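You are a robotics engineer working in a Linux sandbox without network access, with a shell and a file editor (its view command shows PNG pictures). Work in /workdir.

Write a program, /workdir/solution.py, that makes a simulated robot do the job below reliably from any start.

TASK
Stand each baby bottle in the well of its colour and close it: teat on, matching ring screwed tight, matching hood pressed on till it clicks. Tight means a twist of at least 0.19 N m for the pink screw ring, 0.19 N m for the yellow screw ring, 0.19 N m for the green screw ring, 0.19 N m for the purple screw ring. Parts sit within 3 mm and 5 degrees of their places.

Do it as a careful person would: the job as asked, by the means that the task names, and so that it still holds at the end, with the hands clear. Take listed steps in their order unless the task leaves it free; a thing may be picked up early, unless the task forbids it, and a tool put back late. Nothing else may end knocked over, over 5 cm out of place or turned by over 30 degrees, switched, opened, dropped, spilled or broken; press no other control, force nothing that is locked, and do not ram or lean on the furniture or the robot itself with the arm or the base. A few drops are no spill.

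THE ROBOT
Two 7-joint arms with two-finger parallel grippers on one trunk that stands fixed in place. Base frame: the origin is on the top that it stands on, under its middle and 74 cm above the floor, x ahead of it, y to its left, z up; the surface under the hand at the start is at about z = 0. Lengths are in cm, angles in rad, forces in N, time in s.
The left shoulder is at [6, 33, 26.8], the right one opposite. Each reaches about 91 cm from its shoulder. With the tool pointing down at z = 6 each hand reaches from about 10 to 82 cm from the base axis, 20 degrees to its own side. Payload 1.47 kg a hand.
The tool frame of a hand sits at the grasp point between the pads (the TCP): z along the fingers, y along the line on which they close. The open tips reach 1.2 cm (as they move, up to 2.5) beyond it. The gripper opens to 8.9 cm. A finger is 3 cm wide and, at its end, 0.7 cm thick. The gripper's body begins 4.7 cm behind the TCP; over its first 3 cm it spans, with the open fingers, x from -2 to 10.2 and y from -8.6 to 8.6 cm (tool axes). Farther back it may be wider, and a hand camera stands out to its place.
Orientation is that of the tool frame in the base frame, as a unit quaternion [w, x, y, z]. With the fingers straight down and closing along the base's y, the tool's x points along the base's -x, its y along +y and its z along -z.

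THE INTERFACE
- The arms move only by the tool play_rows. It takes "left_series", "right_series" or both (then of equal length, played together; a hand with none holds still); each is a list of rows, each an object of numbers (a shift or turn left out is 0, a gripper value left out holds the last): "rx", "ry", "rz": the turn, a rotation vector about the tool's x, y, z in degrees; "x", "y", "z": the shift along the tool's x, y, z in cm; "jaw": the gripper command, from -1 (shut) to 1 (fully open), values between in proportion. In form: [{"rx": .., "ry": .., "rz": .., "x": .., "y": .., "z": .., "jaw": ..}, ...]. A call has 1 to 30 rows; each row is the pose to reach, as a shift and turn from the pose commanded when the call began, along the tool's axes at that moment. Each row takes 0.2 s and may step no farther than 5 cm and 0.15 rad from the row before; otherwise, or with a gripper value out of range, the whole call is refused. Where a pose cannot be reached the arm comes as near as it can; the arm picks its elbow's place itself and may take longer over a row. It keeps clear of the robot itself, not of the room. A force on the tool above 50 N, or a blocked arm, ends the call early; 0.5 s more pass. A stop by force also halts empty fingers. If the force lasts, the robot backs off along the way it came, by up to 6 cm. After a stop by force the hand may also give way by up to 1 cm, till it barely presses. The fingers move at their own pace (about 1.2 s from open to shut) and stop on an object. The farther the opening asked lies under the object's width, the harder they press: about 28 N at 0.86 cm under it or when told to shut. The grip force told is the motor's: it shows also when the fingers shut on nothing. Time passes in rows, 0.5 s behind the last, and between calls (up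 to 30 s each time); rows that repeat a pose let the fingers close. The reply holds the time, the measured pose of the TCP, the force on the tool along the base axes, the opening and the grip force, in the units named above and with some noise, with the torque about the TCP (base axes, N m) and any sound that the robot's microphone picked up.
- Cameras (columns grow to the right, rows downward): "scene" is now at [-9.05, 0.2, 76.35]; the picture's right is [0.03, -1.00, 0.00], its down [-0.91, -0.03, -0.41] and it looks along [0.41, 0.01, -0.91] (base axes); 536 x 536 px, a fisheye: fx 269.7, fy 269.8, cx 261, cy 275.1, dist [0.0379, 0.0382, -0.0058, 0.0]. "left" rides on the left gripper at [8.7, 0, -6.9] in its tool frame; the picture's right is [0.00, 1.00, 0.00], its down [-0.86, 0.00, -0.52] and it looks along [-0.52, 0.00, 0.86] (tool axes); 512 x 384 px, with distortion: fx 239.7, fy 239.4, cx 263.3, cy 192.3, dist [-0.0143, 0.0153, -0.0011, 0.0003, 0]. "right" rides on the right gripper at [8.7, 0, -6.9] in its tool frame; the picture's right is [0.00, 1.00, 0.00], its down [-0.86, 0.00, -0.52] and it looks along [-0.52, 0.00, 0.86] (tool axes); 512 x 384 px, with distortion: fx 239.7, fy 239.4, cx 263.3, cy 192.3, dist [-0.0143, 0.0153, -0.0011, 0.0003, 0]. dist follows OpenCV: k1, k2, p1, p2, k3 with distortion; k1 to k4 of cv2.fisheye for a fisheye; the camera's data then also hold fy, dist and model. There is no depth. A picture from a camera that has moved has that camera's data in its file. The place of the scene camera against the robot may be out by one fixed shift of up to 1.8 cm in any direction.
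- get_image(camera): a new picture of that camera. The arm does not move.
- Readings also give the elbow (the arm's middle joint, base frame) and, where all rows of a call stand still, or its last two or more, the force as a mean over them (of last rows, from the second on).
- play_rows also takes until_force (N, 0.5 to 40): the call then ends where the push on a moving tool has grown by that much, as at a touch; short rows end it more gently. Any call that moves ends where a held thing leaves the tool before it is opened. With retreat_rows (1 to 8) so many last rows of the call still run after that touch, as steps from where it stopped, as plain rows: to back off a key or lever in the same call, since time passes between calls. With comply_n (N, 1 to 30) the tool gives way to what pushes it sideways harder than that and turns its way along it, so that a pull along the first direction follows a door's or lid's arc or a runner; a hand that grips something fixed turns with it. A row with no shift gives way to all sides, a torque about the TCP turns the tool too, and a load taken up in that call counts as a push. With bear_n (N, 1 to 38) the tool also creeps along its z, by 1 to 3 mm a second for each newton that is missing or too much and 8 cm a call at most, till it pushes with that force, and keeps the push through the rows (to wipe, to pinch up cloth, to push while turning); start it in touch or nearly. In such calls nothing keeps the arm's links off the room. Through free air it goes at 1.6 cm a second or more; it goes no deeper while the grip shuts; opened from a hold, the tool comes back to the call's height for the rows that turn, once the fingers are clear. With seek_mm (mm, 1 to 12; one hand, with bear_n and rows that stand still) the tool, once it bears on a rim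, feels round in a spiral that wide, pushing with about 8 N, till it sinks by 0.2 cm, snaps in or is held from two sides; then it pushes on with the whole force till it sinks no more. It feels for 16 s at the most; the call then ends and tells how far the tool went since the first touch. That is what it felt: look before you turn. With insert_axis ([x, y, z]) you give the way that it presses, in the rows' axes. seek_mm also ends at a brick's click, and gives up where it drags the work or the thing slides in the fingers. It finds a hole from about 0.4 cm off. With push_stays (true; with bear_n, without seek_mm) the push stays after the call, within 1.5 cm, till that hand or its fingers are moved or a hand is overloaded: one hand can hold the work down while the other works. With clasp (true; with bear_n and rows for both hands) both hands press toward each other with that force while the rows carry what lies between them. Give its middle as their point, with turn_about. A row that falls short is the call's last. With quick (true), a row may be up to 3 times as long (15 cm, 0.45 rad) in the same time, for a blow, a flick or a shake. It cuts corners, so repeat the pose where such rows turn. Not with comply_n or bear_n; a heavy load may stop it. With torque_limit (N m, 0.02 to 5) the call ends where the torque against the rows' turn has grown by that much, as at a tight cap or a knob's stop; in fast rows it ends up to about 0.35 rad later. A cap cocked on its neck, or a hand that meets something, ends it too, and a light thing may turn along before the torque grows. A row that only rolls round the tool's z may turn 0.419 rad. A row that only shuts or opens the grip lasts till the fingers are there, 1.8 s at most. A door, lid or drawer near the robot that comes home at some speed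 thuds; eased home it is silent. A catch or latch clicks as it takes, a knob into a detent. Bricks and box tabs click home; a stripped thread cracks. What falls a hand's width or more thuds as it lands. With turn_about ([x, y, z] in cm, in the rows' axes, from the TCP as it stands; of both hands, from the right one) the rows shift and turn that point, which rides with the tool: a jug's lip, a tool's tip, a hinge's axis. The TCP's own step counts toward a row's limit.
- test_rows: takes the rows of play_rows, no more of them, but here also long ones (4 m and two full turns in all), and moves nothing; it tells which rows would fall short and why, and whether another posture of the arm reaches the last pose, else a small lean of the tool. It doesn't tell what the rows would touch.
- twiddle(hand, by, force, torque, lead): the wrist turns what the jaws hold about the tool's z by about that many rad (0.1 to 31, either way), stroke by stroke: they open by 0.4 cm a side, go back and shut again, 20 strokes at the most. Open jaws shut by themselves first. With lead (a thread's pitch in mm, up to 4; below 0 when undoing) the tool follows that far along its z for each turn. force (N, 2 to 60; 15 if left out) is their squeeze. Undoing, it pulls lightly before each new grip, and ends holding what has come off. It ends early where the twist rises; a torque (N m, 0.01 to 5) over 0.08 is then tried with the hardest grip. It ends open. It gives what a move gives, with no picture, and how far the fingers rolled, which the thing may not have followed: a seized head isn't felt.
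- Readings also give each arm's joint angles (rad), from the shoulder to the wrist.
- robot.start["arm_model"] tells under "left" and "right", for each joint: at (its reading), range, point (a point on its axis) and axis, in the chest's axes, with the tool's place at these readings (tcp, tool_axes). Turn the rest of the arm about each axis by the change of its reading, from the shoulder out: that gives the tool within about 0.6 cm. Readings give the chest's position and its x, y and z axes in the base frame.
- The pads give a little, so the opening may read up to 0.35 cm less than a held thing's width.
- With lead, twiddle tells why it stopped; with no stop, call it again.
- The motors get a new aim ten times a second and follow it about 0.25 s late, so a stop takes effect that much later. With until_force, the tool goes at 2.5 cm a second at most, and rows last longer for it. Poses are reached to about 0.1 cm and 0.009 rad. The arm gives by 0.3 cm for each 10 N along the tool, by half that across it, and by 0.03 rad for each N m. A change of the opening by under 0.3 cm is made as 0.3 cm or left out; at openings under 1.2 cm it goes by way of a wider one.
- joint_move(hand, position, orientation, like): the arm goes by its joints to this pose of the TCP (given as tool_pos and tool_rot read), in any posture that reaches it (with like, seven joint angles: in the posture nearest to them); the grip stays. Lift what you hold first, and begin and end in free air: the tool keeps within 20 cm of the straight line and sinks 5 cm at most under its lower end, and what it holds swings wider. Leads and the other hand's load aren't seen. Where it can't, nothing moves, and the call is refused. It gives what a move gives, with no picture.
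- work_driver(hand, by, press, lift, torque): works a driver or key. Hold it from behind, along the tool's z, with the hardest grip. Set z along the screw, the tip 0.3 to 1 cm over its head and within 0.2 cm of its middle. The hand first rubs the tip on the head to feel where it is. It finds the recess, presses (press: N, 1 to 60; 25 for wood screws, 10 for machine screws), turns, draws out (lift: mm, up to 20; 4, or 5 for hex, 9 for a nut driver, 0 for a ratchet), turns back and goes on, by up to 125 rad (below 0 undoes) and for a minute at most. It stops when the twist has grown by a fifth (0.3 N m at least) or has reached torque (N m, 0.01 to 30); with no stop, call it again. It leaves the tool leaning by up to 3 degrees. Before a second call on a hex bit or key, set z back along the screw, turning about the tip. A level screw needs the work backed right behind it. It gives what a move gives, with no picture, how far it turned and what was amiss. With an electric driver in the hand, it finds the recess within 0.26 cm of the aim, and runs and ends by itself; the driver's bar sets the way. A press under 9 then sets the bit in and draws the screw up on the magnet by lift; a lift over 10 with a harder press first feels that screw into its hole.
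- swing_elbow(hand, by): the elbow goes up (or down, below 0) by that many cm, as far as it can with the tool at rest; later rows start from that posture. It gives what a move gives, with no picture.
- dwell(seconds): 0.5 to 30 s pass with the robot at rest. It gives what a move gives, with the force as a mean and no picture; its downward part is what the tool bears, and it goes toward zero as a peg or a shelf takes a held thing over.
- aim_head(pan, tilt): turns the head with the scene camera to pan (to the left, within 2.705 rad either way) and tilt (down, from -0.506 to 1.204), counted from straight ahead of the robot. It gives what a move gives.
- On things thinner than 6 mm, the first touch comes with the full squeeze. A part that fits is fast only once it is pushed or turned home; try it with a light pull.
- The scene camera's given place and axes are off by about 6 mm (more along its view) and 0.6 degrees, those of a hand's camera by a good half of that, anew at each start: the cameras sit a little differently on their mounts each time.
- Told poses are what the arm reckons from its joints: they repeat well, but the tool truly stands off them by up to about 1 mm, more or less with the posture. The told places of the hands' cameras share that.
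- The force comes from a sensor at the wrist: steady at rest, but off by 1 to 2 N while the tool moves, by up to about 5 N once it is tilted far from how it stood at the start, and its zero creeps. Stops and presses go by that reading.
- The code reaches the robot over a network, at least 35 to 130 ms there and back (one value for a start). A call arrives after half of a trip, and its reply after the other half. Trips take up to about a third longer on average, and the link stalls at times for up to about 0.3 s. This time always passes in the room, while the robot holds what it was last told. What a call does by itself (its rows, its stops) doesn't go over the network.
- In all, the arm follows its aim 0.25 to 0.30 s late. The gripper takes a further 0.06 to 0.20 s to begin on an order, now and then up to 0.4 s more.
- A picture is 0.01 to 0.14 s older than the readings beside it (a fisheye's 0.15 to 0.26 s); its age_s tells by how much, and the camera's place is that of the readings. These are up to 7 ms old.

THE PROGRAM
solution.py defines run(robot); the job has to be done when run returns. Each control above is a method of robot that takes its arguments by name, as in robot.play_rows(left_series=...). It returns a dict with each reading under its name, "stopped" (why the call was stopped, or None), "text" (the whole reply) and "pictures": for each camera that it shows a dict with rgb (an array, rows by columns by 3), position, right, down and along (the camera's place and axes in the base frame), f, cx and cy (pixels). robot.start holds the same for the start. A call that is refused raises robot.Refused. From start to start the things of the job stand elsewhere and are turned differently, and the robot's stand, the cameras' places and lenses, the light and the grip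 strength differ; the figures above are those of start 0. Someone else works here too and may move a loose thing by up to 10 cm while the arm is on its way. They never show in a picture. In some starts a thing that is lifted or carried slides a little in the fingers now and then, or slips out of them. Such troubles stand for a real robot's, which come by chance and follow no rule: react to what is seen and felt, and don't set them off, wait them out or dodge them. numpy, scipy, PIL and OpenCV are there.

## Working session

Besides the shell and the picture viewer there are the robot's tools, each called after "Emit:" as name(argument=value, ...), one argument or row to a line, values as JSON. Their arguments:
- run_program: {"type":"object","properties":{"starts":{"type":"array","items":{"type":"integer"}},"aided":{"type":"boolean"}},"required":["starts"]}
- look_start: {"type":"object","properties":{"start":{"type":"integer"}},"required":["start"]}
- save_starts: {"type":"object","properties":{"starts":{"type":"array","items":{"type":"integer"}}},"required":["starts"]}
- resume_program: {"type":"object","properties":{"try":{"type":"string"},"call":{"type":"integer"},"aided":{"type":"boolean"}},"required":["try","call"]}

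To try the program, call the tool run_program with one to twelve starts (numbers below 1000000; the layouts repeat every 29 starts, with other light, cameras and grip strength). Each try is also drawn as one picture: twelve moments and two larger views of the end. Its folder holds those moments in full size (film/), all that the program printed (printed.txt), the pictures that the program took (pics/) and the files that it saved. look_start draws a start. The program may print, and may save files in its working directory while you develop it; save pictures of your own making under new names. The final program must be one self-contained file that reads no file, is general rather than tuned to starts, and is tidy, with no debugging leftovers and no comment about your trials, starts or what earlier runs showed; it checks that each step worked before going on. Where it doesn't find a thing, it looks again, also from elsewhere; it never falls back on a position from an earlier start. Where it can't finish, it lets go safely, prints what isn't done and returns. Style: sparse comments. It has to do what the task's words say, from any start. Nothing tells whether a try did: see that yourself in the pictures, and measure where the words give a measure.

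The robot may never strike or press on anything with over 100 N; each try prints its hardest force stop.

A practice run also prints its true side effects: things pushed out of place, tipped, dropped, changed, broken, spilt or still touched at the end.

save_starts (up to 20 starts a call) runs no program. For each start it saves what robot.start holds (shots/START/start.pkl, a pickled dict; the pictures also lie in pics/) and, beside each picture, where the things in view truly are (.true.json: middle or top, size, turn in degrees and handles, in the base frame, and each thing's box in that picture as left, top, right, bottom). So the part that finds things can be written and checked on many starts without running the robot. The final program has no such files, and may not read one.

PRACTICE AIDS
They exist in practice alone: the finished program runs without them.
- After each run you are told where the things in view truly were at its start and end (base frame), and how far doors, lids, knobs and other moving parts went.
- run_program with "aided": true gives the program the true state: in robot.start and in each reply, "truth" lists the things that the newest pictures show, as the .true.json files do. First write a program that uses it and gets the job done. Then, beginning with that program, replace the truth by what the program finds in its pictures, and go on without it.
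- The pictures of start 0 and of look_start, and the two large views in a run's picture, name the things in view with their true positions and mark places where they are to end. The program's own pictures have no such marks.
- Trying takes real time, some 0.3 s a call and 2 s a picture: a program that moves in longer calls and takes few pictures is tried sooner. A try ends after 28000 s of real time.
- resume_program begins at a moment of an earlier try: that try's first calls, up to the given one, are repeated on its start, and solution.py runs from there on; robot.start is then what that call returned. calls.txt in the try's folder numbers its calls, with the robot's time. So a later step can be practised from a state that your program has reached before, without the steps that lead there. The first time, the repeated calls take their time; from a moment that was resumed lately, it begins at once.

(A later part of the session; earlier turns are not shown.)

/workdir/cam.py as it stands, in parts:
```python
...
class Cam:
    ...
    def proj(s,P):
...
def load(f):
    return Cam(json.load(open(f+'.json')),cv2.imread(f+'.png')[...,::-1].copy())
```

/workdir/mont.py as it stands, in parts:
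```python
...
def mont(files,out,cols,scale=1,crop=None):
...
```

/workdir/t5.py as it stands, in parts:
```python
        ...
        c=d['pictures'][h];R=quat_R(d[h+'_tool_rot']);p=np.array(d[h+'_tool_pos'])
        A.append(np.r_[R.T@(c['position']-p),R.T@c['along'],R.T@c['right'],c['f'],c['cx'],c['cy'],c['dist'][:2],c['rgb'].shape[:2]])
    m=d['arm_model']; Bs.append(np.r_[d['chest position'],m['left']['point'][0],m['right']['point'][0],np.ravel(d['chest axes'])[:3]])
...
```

View /workdir/v/m1.png

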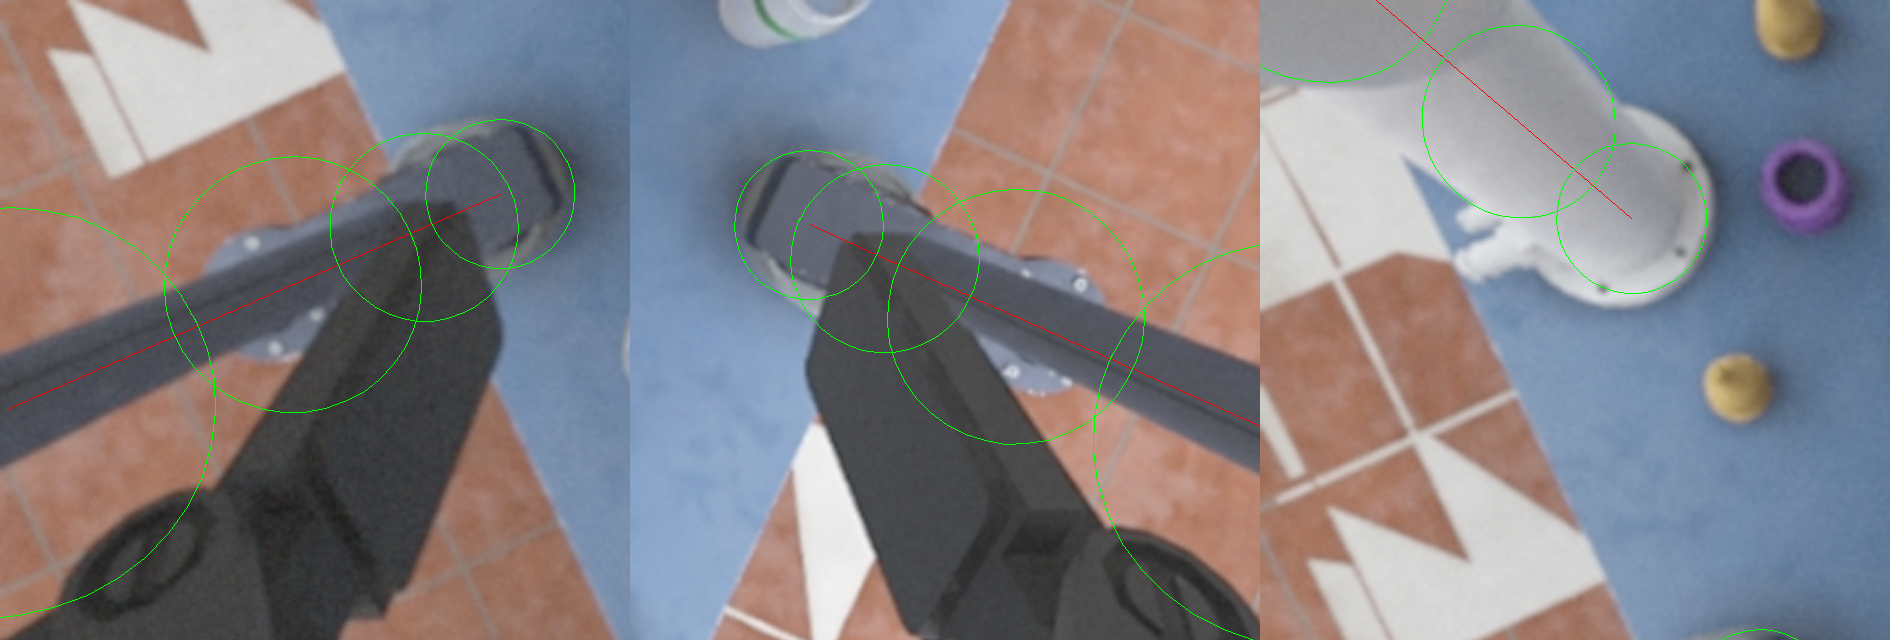

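```bash
cd /workdir; mkdir -p src; cat > src/1_base.py <<'E'
"""Stands four baby bottles in their wells and closes each with teat, screw ring and hood.

Lengths are in cm, forces in N and torques in N m. A part's place is the middle of its foot.
"""
from dataclasses import dataclass, field

import cv2
import numpy as np
from scipy.optimize import least_squares
from scipy.spatial.transform import Rotation

UP = np.array([0.0, 0.0, 1.0])
COLOURS = ("pink", "yellow", "green", "purple")
HUES = {"pink": (303, 364), "yellow": (38, 72), "green": (82, 165), "purple": (238, 297), "amber": (20, 62),
        "table": (195, 232)}
TABLE_TINT = np.array([0.71, 1.0, 1.44])

# Outlines as (radius, height above the foot).
PROFILES = {
    "bottle": np.array([(2.4, 0.0), (2.68, 0.4), (2.68, 9.6), (2.1, 11.6)]),
    "teat": np.array([(1.5, 0.0), (2.1, 0.5), (2.1, 0.8), (0.5, 3.95), (0.2, 4.3)]),
    "ring": np.array([(2.8, 0.0), (2.8, 1.33), (2.47, 1.85)]),
    "hood": np.array([(2.8, 0.0), (2.8, 0.8), (2.55, 3.6), (2.25, 4.15), (1.6, 4.5)]),
}
BAND_RADIUS, BAND = 2.72, (7.45, 9.15)
RIM = (2.9, 3.65)
RACK_TOP, WELL_FLOOR, WELL_PITCH = 4.0, 0.8, 8.7

# How far the fingertips reach past the TCP, by opening.
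REACH = ([3.0, 4.2, 5.5, 7.0, 8.9], [2.5, 2.39, 2.18, 1.86, 1.24])
FULL_OPEN = 8.9


def unit(v):
    return v / (np.linalg.norm(v, axis=-1, keepdims=True) + 1e-12)


def dot(a, b):
    return np.sum(a * b, axis=-1, keepdims=True)


def ramp(x, low, high):
    return np.clip((x - low) / (high - low), 0, 1)


def wrap(angle):
    return (angle + np.pi) % (2 * np.pi) - np.pi


def turn(vector):
    return Rotation.from_rotvec(vector).as_matrix()


def turn_of(matrix):
    return Rotation.from_matrix(matrix).as_rotvec()


def level(angle):
    return np.array([np.cos(angle), np.sin(angle), 0.0])


def pointing_down(yaw, lean=0.0):
    """Tool axes with the camera towards yaw; a positive lean swings the fingers away from the camera's side."""
    x = level(yaw)
    return np.c_[x, np.cross(-UP, x), -UP] @ turn([0, -lean, 0])


def reach(width):
    return float(np.interp(width, *REACH))


def box(x, y, z, step=1.5):
    """Points on the faces of a box."""
    axes = [np.linspace(a, b, int(np.ceil(abs(b - a) / step)) + 1) for a, b in (x, y, z)]
    points = np.stack(np.meshgrid(*axes), -1).reshape(-1, 3)
    return points[((points == points.min(0)) | (points == points.max(0))).any(1)]


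def finger_shapes(width):
    """For each finger, points on its blade and knuckle in the tool frame."""
    half, tip = width / 2, reach(width)
    finger = np.r_[box((-1.5, 1.5), (half, half + 0.8), (tip, tip - 1.5), 1.0),
                   box((-1.6, 1.6), (half, half + 1.4), (tip - 2.5, tip - 5.0)),
                   box((-1.6, 1.6), (half, half + 4.2), (tip - 5.5, -8.5))]
    return finger, finger * [1, -1, 1]
E
cat > src/2_vision.py <<'E'


# ---------------------------------------------------------------- pictures

class View:
    """A hand camera's picture as colour maps, with NaN where the hand hides the scene."""

    def __init__(self, picture, tool, width, gains, mount):
        self.picture, self.tool, self.width = picture, tool, width
        u, _, v = np.linalg.svd(np.array([picture["right"], picture["down"], picture["along"]], float))
        self.told_axes = u @ v
        self.set_mount(mount)
        hue, sat, val = cv2.split(cv2.cvtColor(
            cv2.GaussianBlur(picture["rgb"].astype(np.float32) * np.float32(gains), (0, 0), 0.6), cv2.COLOR_RGB2HSV))
        hue = np.where(hue < 12, hue + 360, hue)
        vivid = ramp(sat, 0.13, 0.3) * ramp(sat * val, 5, 12)
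        self.colours = {name: vivid * ramp(hue, low - 5, low + 5) * ramp(hue, high + 5, high - 5)
                        for name, (low, high) in HUES.items()}
        self.colours["pale"] = ramp(sat, 0.38, 0.22) * ramp(val, 35, 60)
        self.mask_hand()

    def set_mount(self, mount):
        """mount: the camera's shift, turn and zoom against what it is told to be."""
        self.eye = np.array(self.picture["position"], float) + mount[:3] @ self.told_axes
        self.axes = turn(mount[3:6]) @ self.told_axes
        self.focal = np.array([self.picture["f"], self.picture["fy"]]) * (1 + mount[6])

    def mask_hand(self):
        hidden = np.zeros(self.picture["rgb"].shape[:2], np.uint8)
        hidden[int(0.9 * len(hidden)):] = 1
        position, axes = self.tool
        for finger in finger_shapes(self.width):
            pixels = self.project(position + finger @ axes.T)
            cv2.fillConvexPoly(hidden, cv2.convexHull(np.int32(np.clip(pixels, -2000, 2000))), 1)
        self.maps = {name: np.float32(np.where(hidden, np.nan, values)) for name, values in self.colours.items()}

    def project(self, points):
        local = (points - self.eye) @ self.axes.T
        x, y = np.moveaxis(local[..., :2] / np.maximum(local[..., 2:], 0.5), -1, 0)
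        k1, k2, p1, p2, k3 = self.picture["dist"]
        r2 = np.minimum(x * x + y * y, 4)
        gain = 1 + r2 * (k1 + r2 * (k2 + r2 * k3))
        bent = np.stack([x * gain + 2 * p1 * x * y + p2 * (r2 + 2 * x * x),
                         y * gain + 2 * p2 * x * y + p1 * (r2 + 2 * y * y)], -1)
        return bent * self.focal + [self.picture["cx"], self.picture["cy"]]

    def sample(self, colour, points):
        pixels = np.float32(np.nan_to_num(self.project(points), nan=-9.0)).reshape(-1, 2)
        rows = np.resize(pixels, (len(pixels) // 1024 + 1, 1024, 2))
        values = cv2.remap(self.maps[colour], rows, None, cv2.INTER_LINEAR, borderValue=np.nan)
        return values.ravel()[:len(pixels)].reshape(points.shape[:-1])


def white_gains(pictures):
    """Gains that give the table top its own tint."""
    pixels = np.concatenate([p["rgb"][:240:4, ::4].reshape(-1, 3) for p in pictures]).astype(np.float32)
    hue, sat, _ = cv2.cvtColor(pixels[None], cv2.COLOR_RGB2HSV)[0].T
    table = pixels[(hue > 195) & (hue < 240) & (sat > 0.25)]
    if len(table) < 500:
        return np.ones(3)
    return np.clip(TABLE_TINT / np.median(table / table[:, 1:2], axis=0), 0.8, 1.25)


# ---------------------------------------------------------------- outlines
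# Each outline is a set of edge points with outward normals square to the line of sight, for many poses at once.

def silhouette(profile, foot, axis, eye, count):
    radius, height = profile.T
    sight = unit(foot + axis * height.mean() - eye)
    side = unit(np.cross(sight, axis + [1e-4, 2e-4, 0]))
    angles = np.linspace(0, 2 * np.pi, count, endpoint=False)[:, None]
    normals = ways = np.cos(angles) * side + np.sin(angles) * np.cross(sight, side)
    for _ in range(3):
        along = dot(normals, axis)
        radial = normals - along * axis
        corner = np.argmax(np.linalg.norm(radial, axis=-1, keepdims=True) * radius + along * height, axis=-1)
        points = foot + axis * height[corner, None] + unit(radial) * radius[corner, None]
        normals = unit(ways - sight * dot(ways, points - eye) / dot(sight, points - eye))
    return points, normals


def near_side(radius, foot, axis, eye, shares):
    """Directions round a cylinder; shares of -1 and 1 are the ends of the side that the eye sees."""
    towards = eye - foot - axis * dot(eye - foot, axis)
    distance = np.linalg.norm(towards, axis=-1, keepdims=True)
    angles = np.arccos(radius / np.where(distance > 1.3 * radius, distance, np.nan)) * np.array(shares)[:, None]
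    return np.cos(angles) * unit(towards) + np.sin(angles) * np.cross(axis, unit(towards))


def circle_edge(radius, height, radial, outward, foot, axis, eye):
    """Points of a circle, their normals, and how far a step along `outward` is foreshortened."""
    points = foot + axis * height + radial * radius
    normals = unit(np.cross(np.cross(axis, radial), points - eye))
    scale = dot(normals, outward)
    return points, normals * np.sign(scale), np.abs(scale)


def outlines(kind, colour, foot, axis, eye, count):
    """A list of (colour map, points, normals, depth of the coloured area behind each point)."""
    foot, axis = foot[:, None], np.broadcast_to(axis, foot.shape)[:, None]
    if kind == "well":
        angles = np.linspace(0, 2 * np.pi, count, endpoint=False)
        radial = np.c_[np.cos(angles), np.sin(angles), 0 * angles]
        edges = [circle_edge(r, 0, radial, sign * radial, foot, axis, eye) for r, sign in zip(RIM, (-1, 1))]
        points, normals, scale = (np.concatenate(e, 1) for e in zip(*edges))
        return [(colour, points, normals, scale * (RIM[1] - RIM[0]))]
    points, normals = silhouette(PROFILES[kind], foot, axis, eye, count)
    if kind != "bottle":
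        return [("amber" if colour in (None, "yellow") else colour, points, normals, 0 * points[..., :1] + 1.0)]
    radial = near_side(BAND_RADIUS, foot, axis, eye, np.linspace(-0.8, 0.8, count // 2))
    edges = [circle_edge(BAND_RADIUS, h, radial, sign * axis, foot, axis, eye) for h, sign in zip(BAND, (-1, 1))]
    ends = near_side(BAND_RADIUS, foot, axis, eye, np.repeat([-1, 1], count // 8))
    heights = np.tile(np.linspace(BAND[0] + 0.4, BAND[1] - 0.4, count // 8), 2)[:, None]
    edges.append((foot + axis * heights + ends * BAND_RADIUS, ends, 0 * ends[..., :1] + 0.3))
    band = [np.concatenate(e, 1) for e in zip(*edges)]
    return [("amber" if colour == "yellow" else colour, band[0], band[1], band[2] * (BAND[1] - BAND[0])),
            ("pale", points, normals, 0 * points[..., :1] + 1.0)]


def match(view, kind, colour, feet, axes=UP, slack=0.45):
    """For each pose, how well its outline shows (0 to 1) and which share of it is in view."""
    scores, shares = [], []
    for name, points, normals, depth in outlines(kind, colour, feet, axes, view.eye, 16):
        inside = view.sample(name, points - normals * np.minimum(slack, depth / 2))
        edge = inside * (1 - view.sample(name, points + normals * slack))
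        seen = np.isfinite(edge).sum(1)
        scores.append(np.nansum(edge, 1) / np.maximum(seen, 1))
        shares.append(seen / edge.shape[1])
    if kind == "bottle":
        return scores[0] * (0.3 + 0.7 * ramp(scores[1], 0.1, 0.6)), shares[0]
    return scores[0], shares[0]


def evidence(views, kind, colour, feet, axes=UP, slack=0.45):
    """Support over several views; a view in which the thing is hidden counts only a little against it."""
    total = np.zeros(len(feet))
    for view in views:
        score, share = match(view, kind, colour, feet, axes, slack)
        total += np.maximum(score - 0.45, -0.12) * ramp(share, 0.35, 0.8)
    return total


def grid(centre, half, step):
    """Points on a level rectangle."""
    x, y = (np.arange(-h, h + step / 2, step) for h in np.broadcast_to(half, 2))
    return centre + np.stack(np.meshgrid(x, y, [0.0]), -1).reshape(-1, 3)


def search(views, kind, colour, feet, axes=UP, count=1):
    """The best few well separated poses, as (evidence, foot, axis)."""
    axes = np.broadcast_to(axes, feet.shape)
    name = "amber" if colour in (None, "yellow") else colour
    if kind == "well":
        probes = feet[:, None] + np.mean(RIM) * np.array([level(a) for a in range(6)])
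    else:
        middle = feet + axes * (np.mean(BAND) if kind == "bottle" else 1.0)
        spread = PROFILES[kind][:, 0].max() - (0.1 if kind == "bottle" else 0.6)
        probes = middle[:, None] + spread * np.array([level(a) for a in range(6)])
    likely = np.max([np.nansum(view.sample(name, probes), 1) for view in views], 0) > (0.8 if kind == "bottle" else 2)
    feet, axes = feet[likely], axes[likely]
    total = np.concatenate([evidence(views, kind, colour, feet[i:i + 4000], axes[i:i + 4000])
                            for i in range(0, len(feet), 4000)] + [[]])
    found = []
    while len(found) < count and len(total) and total.max() > 0:
        best = total.argmax()
        found.append((total[best], feet[best], axes[best]))
        total[np.linalg.norm(feet - feet[best], axis=1) < 3.5] = 0
    return found


def edge_offsets(view, name, points, normals, depth, span):
    """How far along each normal the colour really ends, and how clear that edge is."""
    steps = np.linspace(-1, 1, 17) * span
    gap = np.minimum(0.2, depth[:, None] / 2)
    line = points[:, None] + normals[:, None] * steps[:, None]
    drop = view.sample(name, line - normals[:, None] * gap) - view.sample(name, line + normals[:, None] * gap)
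    drop = np.nan_to_num(drop)
    best = np.argmax(drop - 0.15 * np.abs(steps) / span, 1)
    clarity = drop[np.arange(len(drop)), best]
    near = np.abs(steps - steps[best, None]) <= 2 * gap[..., 0]
    weights = np.maximum(drop - 0.5 * clarity[:, None], 0) * near + 1e-9
    return (weights * steps).sum(1) / weights.sum(1), ramp(clarity, 0.25, 0.7)


def fit(views, kind, colour, foot, axis, shifts, pivots=()):
    """Fits the outline to the pictures, free to shift along `shifts` and to turn about `pivots`.

    Returns the foot, the axis and the share of the outline in view that lies on an edge.
    """
    shifts, pivots = np.reshape(shifts, (-1, 3)), np.reshape(pivots, (-1, 3))
    height = np.mean(BAND) if kind == "bottle" else 1.0
    for span in (0.7, 0.5, 0.35, 0.25, 0.25):
        middle, rows = foot + axis * height, []
        for view in views:
            name, points, normals, depth = outlines(kind, colour, foot[None], axis, view.eye, 64)[0]
            seen = np.isfinite(view.sample(name, points[0] + span * normals[0]))
            points, normals, depth = points[0, seen], normals[0, seen], depth[0, seen]
            offsets, weights = edge_offsets(view, name, points, normals, depth, span)
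            rows.append(np.c_[normals @ shifts.T, np.cross(points - middle, normals) @ pivots.T,
                              np.ones(len(points)), offsets, weights])
        rows = np.concatenate(rows)
        slopes, offsets, weights = rows[:, :-2], rows[:, -2], rows[:, -1]
        damping = np.diag([0.05] * len(shifts) + [0.5] * len(pivots) + [8.0])
        step = np.zeros(slopes.shape[1])
        for tolerance in (span, span / 2, span / 4):
            trust = weights / (1 + ((offsets - slopes @ step) / tolerance) ** 2) ** 2
            step = np.linalg.solve(slopes.T * trust @ slopes + damping, slopes.T * trust @ offsets)
        axis = turn(step[len(shifts):-1] @ pivots) @ axis
        foot = middle + step[:len(shifts)] @ shifts - axis * height
    on_edge = (weights > 0.3) & (np.abs(offsets - slopes @ step) < 0.12)
    return foot, axis, on_edge.sum() / max(len(rows), 24)
E
cat > t7.py <<'E'
import numpy as np,cv2,json,time,pickle,glob
exec(open('src/1_base.py').read()+open('src/2_vision.py').read())
np.set_printoptions(precision=2,suppress=True,linewidth=200)
def loadpic(f):
    d=json.load(open(f+'.json')); d['rgb']=cv2.imread(f+'.png')[...,::-1].copy(); return d
def tool_of(d):
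    C=np.array([d['right'],d['down'],d['along']]); u,_,v=np.linalg.svd(C); C=u@v
    M=np.array([[0,1,0],[-.857,0,-.515],[-.515,0,.857]]); R=C.T@M
    return np.array(d['position'])-R@[8.7,0,-6.9],R
def colourise(v):
    pal=dict(pink=(255,80,160),yellow=(120,120,0),green=(0,255,0),purple=(150,0,255),amber=(135,100,0),table=(0,0,90),pale=(200,200,200))
    return np.clip(sum(np.nan_to_num(v.maps[k])[...,None]*np.array(c) for k,c in pal.items()),0,255).astype(np.uint8)
def draw(im,v,kind,colour,foot,axis,col=(0,255,255)):
    for n,p,nn,d in outlines(kind,colour,np.array(foot)[None],axis,v.eye,64):
        for u in v.project(p[0]):
            if np.isfinite(u).all() and abs(u).max()<2000: cv2.circle(im,(int(round(u[0])),int(round(u[1]))),0,col,-1)
if __name__=='__main__':
    P='runs/016_start0/pics/'; names='006_right 009_right 013_right 016_left 020_left 024_left'.split()
    pics=[loadpic(P+n) for n in names]; g=white_gains(pics); print(g)
    t=time.time(); V=[View(p,tool_of(p),8.9,g,np.zeros(7)) for p in pics]; print(time.time()-t)
    from mont import mont
    mont([colourise(v)[...,::-1].copy() for v in V],'v/m1.png',3)
    G=grid(np.array([33,0,0.]),(36,85),.5)
    for c in COLOURS:
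        t=time.time(); print(c,'well',[(round(e,2),f) for e,f,a in search(V,'well',c,G+[0,0,4],count=2)],time.time()-t)
        for k in('bottle','ring','hood'):
            t=time.time(); print(c,k,[(round(e,2),f) for e,f,a in search(V,k,c,G,count=3)],time.time()-t)
    print([(round(e,2),f) for e,f,a in search(V,'teat',None,G,count=7)],time.time()-t)
E
python3 t7.py | sed 's/np.float64//g;s/array//g'
```

```text
[1.01 1.   1.  ]
0.17128515243530273
pink well [((0.97), ([25. , 13.5,  4. ]))] 0.32311320304870605
pink bottle [((0.07), ([ 53. , -27.5,   0. ]))] 0.6933660507202148
pink ring [((0.87), ([ 35.5, -20.5,   0. ])), ((0.69), ([33., 16.,  0.]))] 0.32412147521972656
pink hood [((1.0), ([32.5, 15.5,  0. ])), ((0.64), ([ 35.5, -20.5,   0. ]))] 0.3207709789276123
yellow well [((0.61), ([25. ,  4.5,  4. ]))] 0.580918550491333
yellow bottle [((0.02), ([32.5, 26.5,  0. ]))] 2.0518107414245605
yellow ring [((1.08), ([ 30.5, -42.5,   0. ])), ((0.7), ([25.5, -4.5,  0. ])), ((0.37), ([42.5,  7. ,  0. ]))] 0.7968437671661377
yellow hood [((1.13), ([42.5,  7. ,  0. ])), ((0.72), ([25. , -4.5,  0. ])), ((0.57), ([ 30.5, -42.5,   0. ]))] 0.8501439094543457
green well [((0.99), ([25. , -4.5,  4. ]))] 0.25832486152648926
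green bottle [] 0.5609586238861084
green ring [((0.96), ([34.5,  2.5,  0. ])), ((0.34), ([ 43., -48.,   0.]))] 0.28412842750549316
green hood [((1.08), ([34. ,  2.5,  0. ])), ((0.71), ([ 43., -48.,   0.])), ((0.1), ([24.5, -6.5,  0. ]))] 0.25483012199401855
purple well [((0.86), ([ 25., -13.,   4.]))] 0.20119595527648926
purple bottle [((0.33), ([41.5, 19.5,  0. ]))] 0.4783055782318115
purple ring [((1.04), ([17.5, 29. ,  0. ])), ((0.51), ([43., -3.,  0.]))] 0.2285752296447754
purple hood [((1.25), ([43., -3.,  0.])), ((0.66), ([17.5, 28.5,  0. ]))] 0.23200201988220215
[((1.29), ([ 33. , -10.5,   0. ])), ((1.12), ([ 18.5, -21.5,   0. ])), ((0.95), ([21.5, 38.5,  0. ])), ((0.9), ([ 8., 19.,  0.])), ((0.15), ([ 25.5, -14. ,   0. ])), ((0.12), ([59., 15.,  0.])), ((0.12), ([ 57. , -84.5,   0. ]))] 0.9008653163909912
```

View /workdir/v/m1.png

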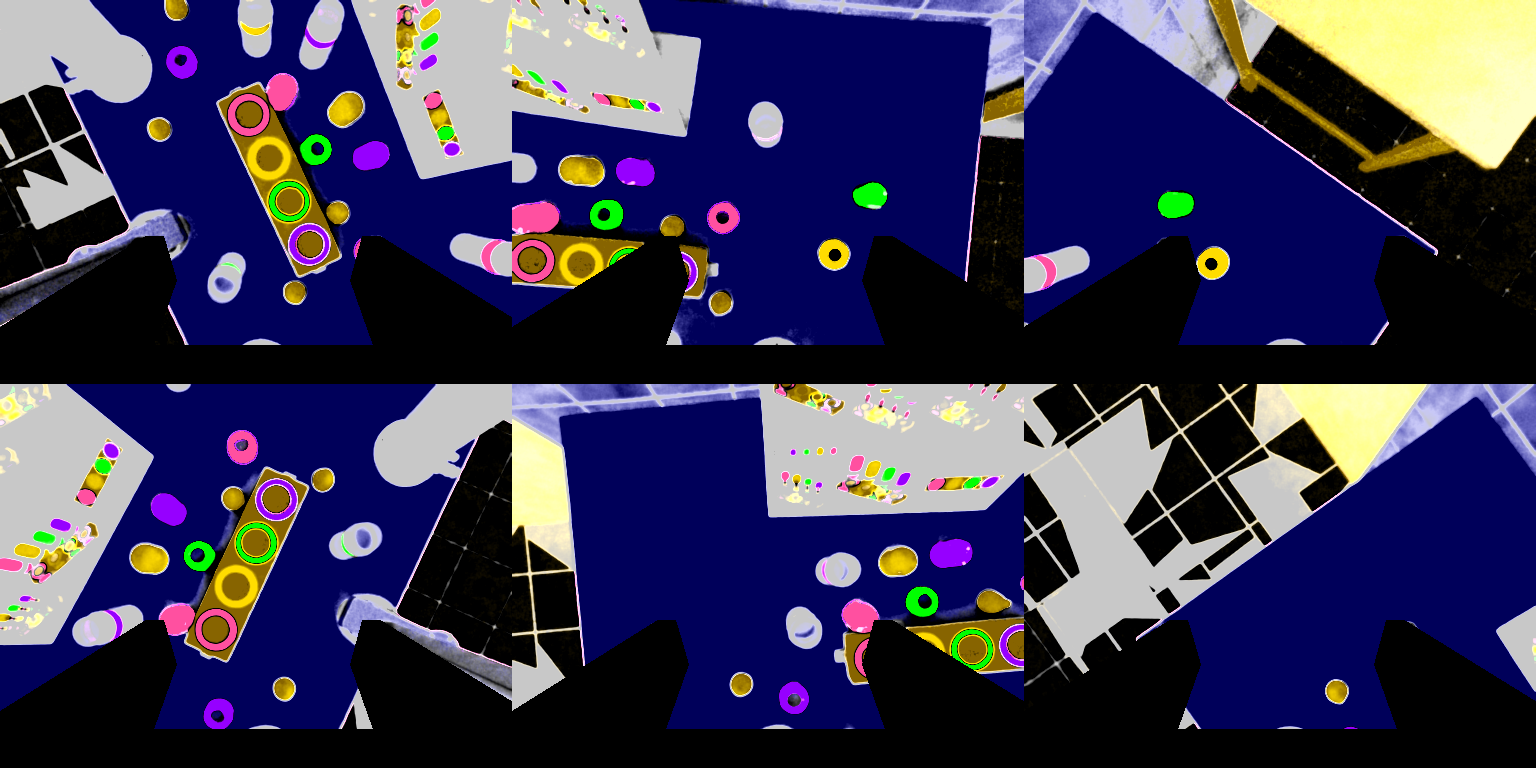

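```bash
cd /workdir; cat > t8.py <<'E'
from t7 import *
from cam import Cam
class SV(View):
    def project(s,P):
        return Cam(s.picture).proj(P)
    def mask_hand(s): s.maps={k:np.float32(v) for k,v in s.colours.items()}
L={}
for s in range(29):
    p=loadpic(f'shots/{s}/pics/000_scene'); v=SV(p,None,0,white_gains([dict(rgb=p['rgb'][150:400,100:430])]),np.zeros(7))
    T={}
    for c in ['scene','left','right']:
        for t in json.load(open(f'shots/{s}/pics/000_{c}.true.json'))['things']: T[(t['name'],tuple(t['centre']))]=t
    T=list(T.values())
    # scene camera shift from the parts
    G=grid(np.zeros(3),2,.25); tot=0
    for t in T:
        k=t['name'].split()[-1]; c=t['name'].split()[0]
        if k in('ring','hood'): tot=tot+match(v,k,c,G+[*t['centre'][:2],0])[0]
    off=G[tot.argmax()]
    G=grid(np.array([26,10,4.]),(8,40),.5); best=(0,)
    for yaw in np.radians(np.arange(-12,12.1,1)):
        d=np.array([-np.sin(yaw),np.cos(yaw),0]); sc=sum(match(v,'well',c,G+d*8.7*(1.5-i))[0] for i,c in enumerate(COLOURS)) if abs(yaw)<1e-6 or best[0] or 1 else 0
        if sc.max()>best[0]: best=(sc.max(),G[sc.argmax()]-off,yaw)
        if s>=0 and False: break
    lf=[(t['centre'][:2],t['yaw']) for t in T if t['name']=='leaflet']
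    L[s]=dict(things=T,rack=best[1],yaw=best[2]); print(s,round(best[0],2),best[1][:2],round(np.degrees(best[2])),lf,flush=True)
pickle.dump(L,open('layouts.pkl','wb'))
E
sed -i 's/G=grid(np.array(\[26,10,4.\]),(8,40),.5); best=(0,)/G=grid(np.array([26,10,4.]),(8,40),.5); sc=sum(match(v,"well",c,G+[0,8.7*(1.5-i),0])[0] for i,c in enumerate(COLOURS)); G=grid(G[sc.argmax()],(3,1.5),.25); best=(0,)/' t8.py; time python3 t8.py
```

```text
0 2.92 [24.75  0.  ] 0 []
1 3.0 [25. 10.] -1 [([59.3, 9.3], -94.0)]
2 3.45 [24.5  0. ] 0 []
3 2.95 [24.75  0.  ] 0 []
4 2.68 [24.75 19.5 ] 0 [([61.8, 23.9], -84.0)]
5 3.36 [24.5  -0.25] 1 []
6 2.88 [24.75 10.  ] 0 []
7 3.28 [24.75 20.  ] 0 [([61.0, 20.5], -92.0)]
8 2.96 [24.75 -9.75] 0 []
9 3.01 [25.  -9.5] 0 [([60.5, -3.7], -92.0)]
10 2.99 [24.75  0.  ] 0 [([60.6, -4.8], -89.0)]
11 2.25 [24.5  29.75] 0 [([58.6, 35.0], -88.0)]
12 3.44 [24.75 -0.25] 0 []
13 2.67 [24.75  8.75] 0 []
14 2.88 [24.75 -0.25] 0 []
15 2.11 [24.75 29.5 ] 0 [([61.8, 39.7], -96.0)]
16 2.42 [24.75 19.5 ] 0 [([60.5, 24.1], -84.0)]
17 2.85 [ 24.75 -10.  ] 0 [([59.2, -10.0], -92.0)]
18 2.95 [24.75 19.5 ] 0 [([62.3, 13.0], -84.0)]
19 3.19 [ 24.75 -10.  ] 0 []
20 3.03 [25.  19.5] -1 [([62.9, 14.5], -95.0)]
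21 2.61 [24.75 19.25] 0 [([61.2, 16.5], -82.0)]
22 3.03 [24.75 -0.25] 0 []
23 2.59 [24.5  -0.25] 0 [([63.0, -0.2], -84.0)]
24 2.88 [24.75  0.25] 0 [([59.9, -0.8], -81.0)]
25 2.88 [24.75 19.75] 0 [([59.6, 14.9], -95.0)]
26 2.67 [20.    0.25] 0 []
27 2.86 [24.75  4.25] 0 [([60.5, 4.9], -84.0)]
28 3.07 [ 24.75 -10.  ] 0 [([60.3, -19.8], -98.0)]
real	0m25.302s
user	0m23.950s
sys	0m1.629s
```

```bash
cd /workdir; cat > src/3_space.py <<'E'


# ---------------------------------------------------------------- what is in the way

@dataclass(eq=False)
class Part:
    kind: str
    colour: str | None
    foot: np.ndarray
    axis: np.ndarray = field(default_factory=UP.copy)
    home: str | None = None

    def __str__(self):
        return f"{self.colour} {self.kind}" if self.colour else self.kind

    @property
    def radius(self):
        return PROFILES[self.kind][:, 0].max()

    @property
    def height(self):
        return PROFILES[self.kind][:, 1].max()

    def distance(self, points):
        along = (points - self.foot) @ self.axis
        across = np.linalg.norm(points - self.foot - along[..., None] * self.axis, axis=-1)
        corners = PROFILES[self.kind]
        widest = corners[:, 0].argmax()
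        radius = np.interp(along, corners[widest:, 1], corners[widest:, 0])
        return outside(across - radius, np.abs(along - self.height / 2) - self.height / 2)

    def shell(self):
        """Points round the part."""
        side = unit(np.cross(self.axis, [0.3, 0.5, 0.2]))
        ring = np.array([turn(self.axis * a) @ side for a in np.arange(12) * np.pi / 6])
        return np.concatenate([self.foot + self.axis * h + ring * r for r, h in PROFILES[self.kind]])


def outside(*gaps):
    """Distance to a solid, from the distances to its pairs of faces."""
    gaps = np.stack(np.broadcast_arrays(*gaps))
    return np.linalg.norm(np.maximum(gaps, 0), axis=0) + np.minimum(gaps.max(0), 0)


def post_distance(points, centre, radius, top):
    return outside(np.linalg.norm(points[..., :2] - centre[:2], axis=-1) - radius, points[..., 2] - top)


def hand_shape(width):
    """Points on the hand and wrist in the tool frame."""
    circle = np.array([level(a) for a in np.arange(12) * np.pi / 6])
    return np.concatenate([*finger_shapes(width),
                           box((-2.4, 3.0), (-5, 5), (-4.3, -8), 2.5), box((-3.8, 3.8), (-5, 5), (-10, -15), 2.5),
                           box((-6.0, -3.0), (-2.6, 2.6), (-7.8, -11.6)), box((7.4, 11.3), (-1.6, 1.6), (-6, -9.8)),
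                           box((4.0, 7.0), (-1.6, 1.6), (-9, -13), 2.0),
                           circle * 4.5 - UP * 18, circle * 4.5 - UP * 22])


class Room:
    """The things on the table, as far as they have been seen."""

    def __init__(self):
        self.parts, self.wells, self.card = [], {}, None

    def distance(self, points, ignore=()):
        far = max([68.0] + [part.foot[0] + 7 for part in self.parts])
        gaps = [far - points[..., 0]]
        low, high = points.reshape(-1, 3).min(0) - 12, points.reshape(-1, 3).max(0) + 12
        gaps += [part.distance(points) for part in self.parts
                 if part not in ignore and (part.foot[:2] > low[:2]).all() and (part.foot[:2] < high[:2]).all()]
        if self.wells:
            gaps.append(self.rack_distance(points))
        if self.card:
            foot, yaw = self.card
            deep, wide = np.abs((points - foot) @ level(yaw)), np.abs((points - foot) @ level(yaw + np.pi / 2))
            slope = unit(np.array([CARD[2], CARD[0] / 2]))
            gaps.append(outside(wide - CARD[1] / 2, (deep - CARD[0] / 2) * slope[0] + points[..., 2] * slope[1],
                                points[..., 2] - CARD[2]) - 0.7)
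        return np.min(gaps, 0)

    def rack_distance(self, points):
        wells = np.array(list(self.wells.values()))
        middle = wells.mean(0)
        along = np.linalg.svd(wells - middle)[2][0]
        offset = points - middle
        lengthwise, across = np.abs(offset @ along), np.abs(offset @ np.cross(UP, along))
        return np.minimum(outside(lengthwise - 2 * WELL_PITCH - 0.1, across - WELL_PITCH / 2, points[..., 2] - RACK_TOP),
                          outside(lengthwise - 2 * WELL_PITCH - 2.2, across - 1.5, points[..., 2] - 2.0))


class Chain:
    """An arm's kinematics, for many postures at once."""

    # Ways to fold the arm: the joint that is held, and joints 2 to 6 to start from.
    FOLDS = [(2, (-0.3, 0, 1.0, 0, 1.3)), (4, (0, -0.5, 0.7, 1.6, 0.3)), (4, (0, 0.5, 0.7, -1.6, 0.3)),
             (4, (0, -0.2, 0.6, 2.6, -0.5)), (4, (0, 0.2, 0.6, -2.6, -0.5))]

    def __init__(self, model, chest):
        self.at, self.limits = np.array(model["at"]), np.array(model["range"])
        self.points, self.axes = np.array(model["point"]) + chest, unit(np.array(model["axis"]))
        self.tcp = np.array(model["tcp"]) + chest
        self.tool = Rotation.from_matrix(np.array(model["tool_axes"]).T).as_matrix()
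        self.base = self.points[0] * [1, 1, 0]

    def forward(self, joints):
        spins = turn((self.axes * (joints - self.at)[..., None]).reshape(-1, 3)).reshape(-1, 7, 3, 3)
        frame, shift, points, axes = np.eye(3)[None].repeat(len(joints), 0), 0, [], []
        for point, axis, spin in zip(self.points, self.axes, spins.swapaxes(0, 1)):
            points.append(frame @ point + shift)
            axes.append(frame @ axis)
            frame = frame @ spin
            shift = points[-1] - frame @ point
        return frame @ self.tcp + shift, frame @ self.tool, np.stack(points, 1), np.stack(axes, 1)

    def heading(self, places):
        return np.arctan2(places[..., 1] - self.base[1], places[..., 0] - self.base[0])

    def solve(self, places, frames, folds, joints=None):
        """Joints for each pose and fold, and whether they reach it."""
        held = np.array([joint for joint, _ in self.FOLDS])[folds]
        free = np.arange(7) != held[:, None]
        if joints is None:
            joints = np.zeros((len(places), 7))
            joints[:, 0] = self.heading(places) * self.axes[0, 2]
            joints[:, 1:6] = np.array([seed for _, seed in self.FOLDS])[folds]
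            _, tool, _, axes = self.forward(joints)
            joints[:, 6] = np.arctan2(dot(np.cross(tool[..., 0], frames[..., 0]), axes[:, 6]),
                                      dot(tool[..., 0], frames[..., 0]))[:, 0]
        low, high = self.limits.T + [[0.08], [-0.08]]
        for _ in range(30):
            tcp, tool, points, axes = self.forward(joints)
            error = np.c_[(places - tcp) / 30, turn_of(frames @ tool.swapaxes(1, 2))]
            slopes = np.concatenate([np.cross(axes, tcp[:, None] - points) / 30, axes], 2) * free[..., None]
            step = (slopes @ np.linalg.solve(slopes.swapaxes(1, 2) @ slopes + 3e-4 * np.eye(6), error[..., None]))[..., 0]
            joints = joints + step / np.maximum(1, np.abs(step).max(1, keepdims=True) / 0.3)
            joints = np.c_[np.clip(joints[:, :6], low[:6], high[:6]), wrap(joints[:, 6])]
        return joints, (np.linalg.norm(error, axis=1) < 0.005) & (np.abs(joints[:, 6]) < high[6] - 0.1)

    def links(self, joints):
        """Points along the middle of the upper arm, the forearm and the wrist."""
        points = self.forward(joints)[2]
        shares = np.linspace(0, 1, 6)[:, None]
        return [points[:, a, None] + shares * (points[:, b] - points[:, a])[:, None] for a, b in ((1, 3), (3, 5), (5, 6))]
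E
sed -i 's/^RACK_TOP, WELL_FLOOR, WELL_PITCH = 4.0, 0.8, 8.7/&\nCARD = (19.3, 42.0, 26.5)/' src/1_base.py
cat > t9.py <<'E'
import pickle,time
exec(''.join(open(f'src/{n}.py').read() for n in('1_base','2_vision','3_space')))
np.set_printoptions(precision=2,suppress=True,linewidth=200)
d=pickle.load(open('shots/0/start.pkl','rb'))
for side in('left','right'):
  c=Chain(d['arm_model'][side],np.array(d['chest position']))
  for z in (2.5,15,26):
    rs=np.arange(8,90,1.); out=''
    for f in range(5):
        P=c.base+rs[:,None]*level(.2)+UP*z; F=np.array([pointing_down(1.9)]*len(rs))
        t=time.time(); q,ok=c.solve(P,F,np.full(len(rs),f)); 
        out+=f' f{f}:'+''.join('#' if o else '.' for o in ok[::2])
        if z==2.5 and side=='left': print(f,q[[4,8,16]],ok[[4,8,16]],time.time()-t)
    print(side,z,out)
E
python3 t9.py
```

```text
0 [[-0.2  -1.94  0.    3.08  0.    1.84  1.7 ]
 [-0.2  -1.94  0.    3.08  0.    1.62  1.7 ]
 [-0.2  -0.28  0.    3.06  0.    0.36  1.7 ]] [False False  True] 0.016429424285888672
1 [[-2.97 -1.67  0.22  2.59  1.6   3.03 -1.08]
 [-2.97 -1.68  0.44  2.63  1.6   3.03 -1.01]
 [-2.97 -1.14  0.87  2.66  1.6   3.03 -0.71]] [False False False] 0.015669822692871094
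2 [[ 2.97 -1.26 -0.11  2.49 -1.6   3.03 -1.64]
 [ 2.97 -1.25 -0.36  2.52 -1.6   3.03 -1.71]
 [ 2.97 -0.81 -0.85  2.6  -1.6   3.03 -2.11]] [False False False] 0.015398025512695312
3 [[ 0.87 -0.3  -0.77  3.    2.6  -0.41 -0.62]
 [ 1.23 -0.23 -1.2   2.86  2.6  -0.42 -0.7 ]
 [ 2.04 -0.28 -2.07  2.58  2.6  -0.49 -0.8 ]] [ True  True  True] 0.01495671272277832
4 [[-1.27 -0.3   0.77  3.   -2.6  -0.41 -2.26]
 [-1.63 -0.23  1.2   2.86 -2.6  -0.42 -2.18]
 [-2.44 -0.28  2.07  2.58 -2.6  -0.49 -2.08]] [ True  True  True] 0.017238855361938477
left 2.5  f0:........#########################........ f1:...........#####################......... f2:...........######################........ f3:.########################................ f4:.###################.....................
left 15  f0:.....###########################......... f1:..................##############......... f2:..................##############......... f3:#########################................ f4:.#####################...................
left 26  f0:###############################.......... f1:..................############........... f2:..................############........... f3:....##################................... f4:....#################....................
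right 2.5  f0:........#########################........ f1:...........######################........ f2:...........#####################......... f3:.###################..................... f4:.########################................
right 15  f0:.....###########################......... f1:..................##############......... f2:..................##############......... f3:.#####################................... f4:#########################................
right 26  f0:###############################.......... f1:..................############........... f2:..................############........... f3:....#################.................... f4:....##################...................
```

```bash
cd /workdir; python3 - <<'E'
import re
s=open('src/3_space.py').read()
a=s.index('    # Ways to fold'); b=s.index('    def __init__(self, model, chest)')
s=s[:a]+'''    # Joints 2 to 6 to start from: elbow up, or out to either side. Joint 3 keeps its value.
    FOLDS = np.array([(-0.3, 0, 2.3, 0, 1.2), (-0.6, 0.9, 2.7, 1.0, 0.7), (-0.6, -0.9, 2.7, -1.0, 0.7)])

'''+s[b:]
s=s.replace('''        held = np.array([joint for joint, _ in self.FOLDS])[folds]
        free = np.arange(7) != held[:, None]
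''','''        free = np.arange(7) != 2
''').replace("np.array([seed for _, seed in self.FOLDS])[folds]","self.FOLDS[folds]").replace("self.heading(places) * self.axes[0, 2]","self.heading(places) * self.axes[0, 2] - self.FOLDS[folds, 1]").replace("free[..., None]","free[:, None]")
open('src/3_space.py','w').write(s)
E
sed -i 's/range(5)/range(3)/; s/q\[\[4,8,16\]\],ok\[\[4,8,16\]\]/q[[4,8,12,16,30,55]],ok[[4,8,12,16,30,55]]/' t9.py; python3 t9.py
```

```text
0 [[-0.2  -1.94  0.    3.08  0.    1.84  1.7 ]
 [-0.2  -1.94  0.    3.08  0.    1.62  1.7 ]
 [-0.2  -0.52  0.    3.08  0.    0.46  1.7 ]
 [-0.2  -0.28  0.    3.06  0.    0.36  1.7 ]
 [-0.2   0.13  0.    2.58  0.    0.43  1.7 ]
 [-0.2   0.79  0.    1.5  -0.    0.86  1.7 ]] [False False False  True  True  True] 0.02691054344177246
1 [[ 0.2  -1.94  0.9   3.08  0.65  2.13  1.64]
 [-0.25 -1.38  0.9   3.08  0.96  1.22  1.42]
 [-0.74 -0.59  0.9   3.08  0.9   0.6   1.16]
 [-0.88 -0.37  0.9   3.02  0.7   0.46  1.24]
 [-1.16  0.23  0.9   2.56 -0.41  0.47  2.  ]
 [-0.82  1.04  0.9   1.45 -0.87  1.08  2.15]] [False False False  True  True  True] 0.025135517120361328
2 [[-0.6  -1.94 -0.9   3.08 -0.65  2.13  1.76]
 [-0.14 -1.38 -0.9   3.08 -0.96  1.22  1.98]
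 [ 0.34 -0.59 -0.9   3.08 -0.9   0.6   2.24]
 [ 0.48 -0.37 -0.9   3.02 -0.7   0.46  2.16]
 [ 0.76  0.23 -0.9   2.56  0.41  0.47  1.4 ]
 [ 0.42  1.04 -0.9   1.45  0.87  1.08  1.25]] [False False False  True  True  True] 0.02506709098815918
left 2.5  f0:........#########################........ f1:.......##########################........ f2:.......##########################........
left 15  f0:.....###########################......... f1:......##########################......... f2:......##########################.........
left 26  f0:###############################.......... f1:............##################........... f2:............##################...........
right 2.5  f0:........#########################........ f1:.......##########################........ f2:.......##########################........
right 15  f0:.....###########################......... f1:......##########################......... f2:......##########################.........
right 26  f0:###############################.......... f1:............##################........... f2:............##################...........
```

```bash
cd /workdir; python3 - <<'E'
s=open('src/3_space.py').read()
a=s.index('    # Joints 2 to 6'); b=s.index('    def __init__(self, model, chest)')
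s=s[:a]+'''    # Joints 2 to 6 to start from. The first fold keeps joint 3; the others keep joint 5 and reach close to the base.
    FOLDS = np.array([(-0.3, 0, 2.3, 0, 1.2), (-0.3, -0.8, 2.8, 2.6, -0.4), (-0.3, 0.8, 2.8, -2.6, -0.4)])

'''+s[b:]
s=s.replace('''        free = np.arange(7) != 2
''','''        free = np.arange(7) != np.where(folds == 0, 2, 4)[:, None]
''').replace("free[:, None]","free[..., None]")
open('src/3_space.py','w').write(s)
E
sed -i 's/q\[\[4,8,12,16,30,55\]\],ok\[\[4,8,12,16,30,55\]\]/q[[3,8,12,16,30]],ok[[3,8,12,16,30]]/' t9.py; python3 t9.py
```

```text
0 [[-0.2  -1.94  0.    3.08  0.    1.9   1.7 ]
 [-0.2  -1.94  0.    3.08  0.    1.62  1.7 ]
 [-0.2  -0.52  0.    3.08  0.    0.46  1.7 ]
 [-0.2  -0.28  0.    3.06  0.    0.36  1.7 ]
 [-0.2   0.13  0.    2.58  0.    0.43  1.7 ]] [False False False  True  True] 0.03000044822692871
1 [[ 0.82 -0.33 -0.7   3.04  2.6  -0.42 -0.59]
 [ 1.23 -0.23 -1.2   2.86  2.6  -0.42 -0.7 ]
 [ 1.7  -0.23 -1.7   2.72  2.6  -0.45 -0.76]
 [ 2.04 -0.28 -2.07  2.58  2.6  -0.49 -0.8 ]
 [ 2.46 -0.58 -2.49  2.03  2.6  -0.71 -0.93]] [ True  True  True  True  True] 0.02837061882019043
2 [[-1.22 -0.33  0.7   3.04 -2.6  -0.42 -2.29]
 [-1.63 -0.23  1.2   2.86 -2.6  -0.42 -2.18]
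 [-2.1  -0.23  1.71  2.72 -2.6  -0.45 -2.12]
 [-2.44 -0.28  2.07  2.58 -2.6  -0.49 -2.08]
 [-2.86 -0.58  2.49  2.03 -2.6  -0.71 -1.96]] [ True  True  True  True  True] 0.027608633041381836
left 2.5  f0:........#########################........ f1:.########################................ f2:.###################.....................
left 15  f0:.....###########################......... f1:#########################................ f2:.#####################...................
left 26  f0:###############################.......... f1:....##################................... f2:....#################....................
right 2.5  f0:........#########################........ f1:.###################..................... f2:.########################................
right 15  f0:.....###########################......... f1:.#####################................... f2:#########################................
right 26  f0:###############################.......... f1:....#################.................... f2:....##################...................
```

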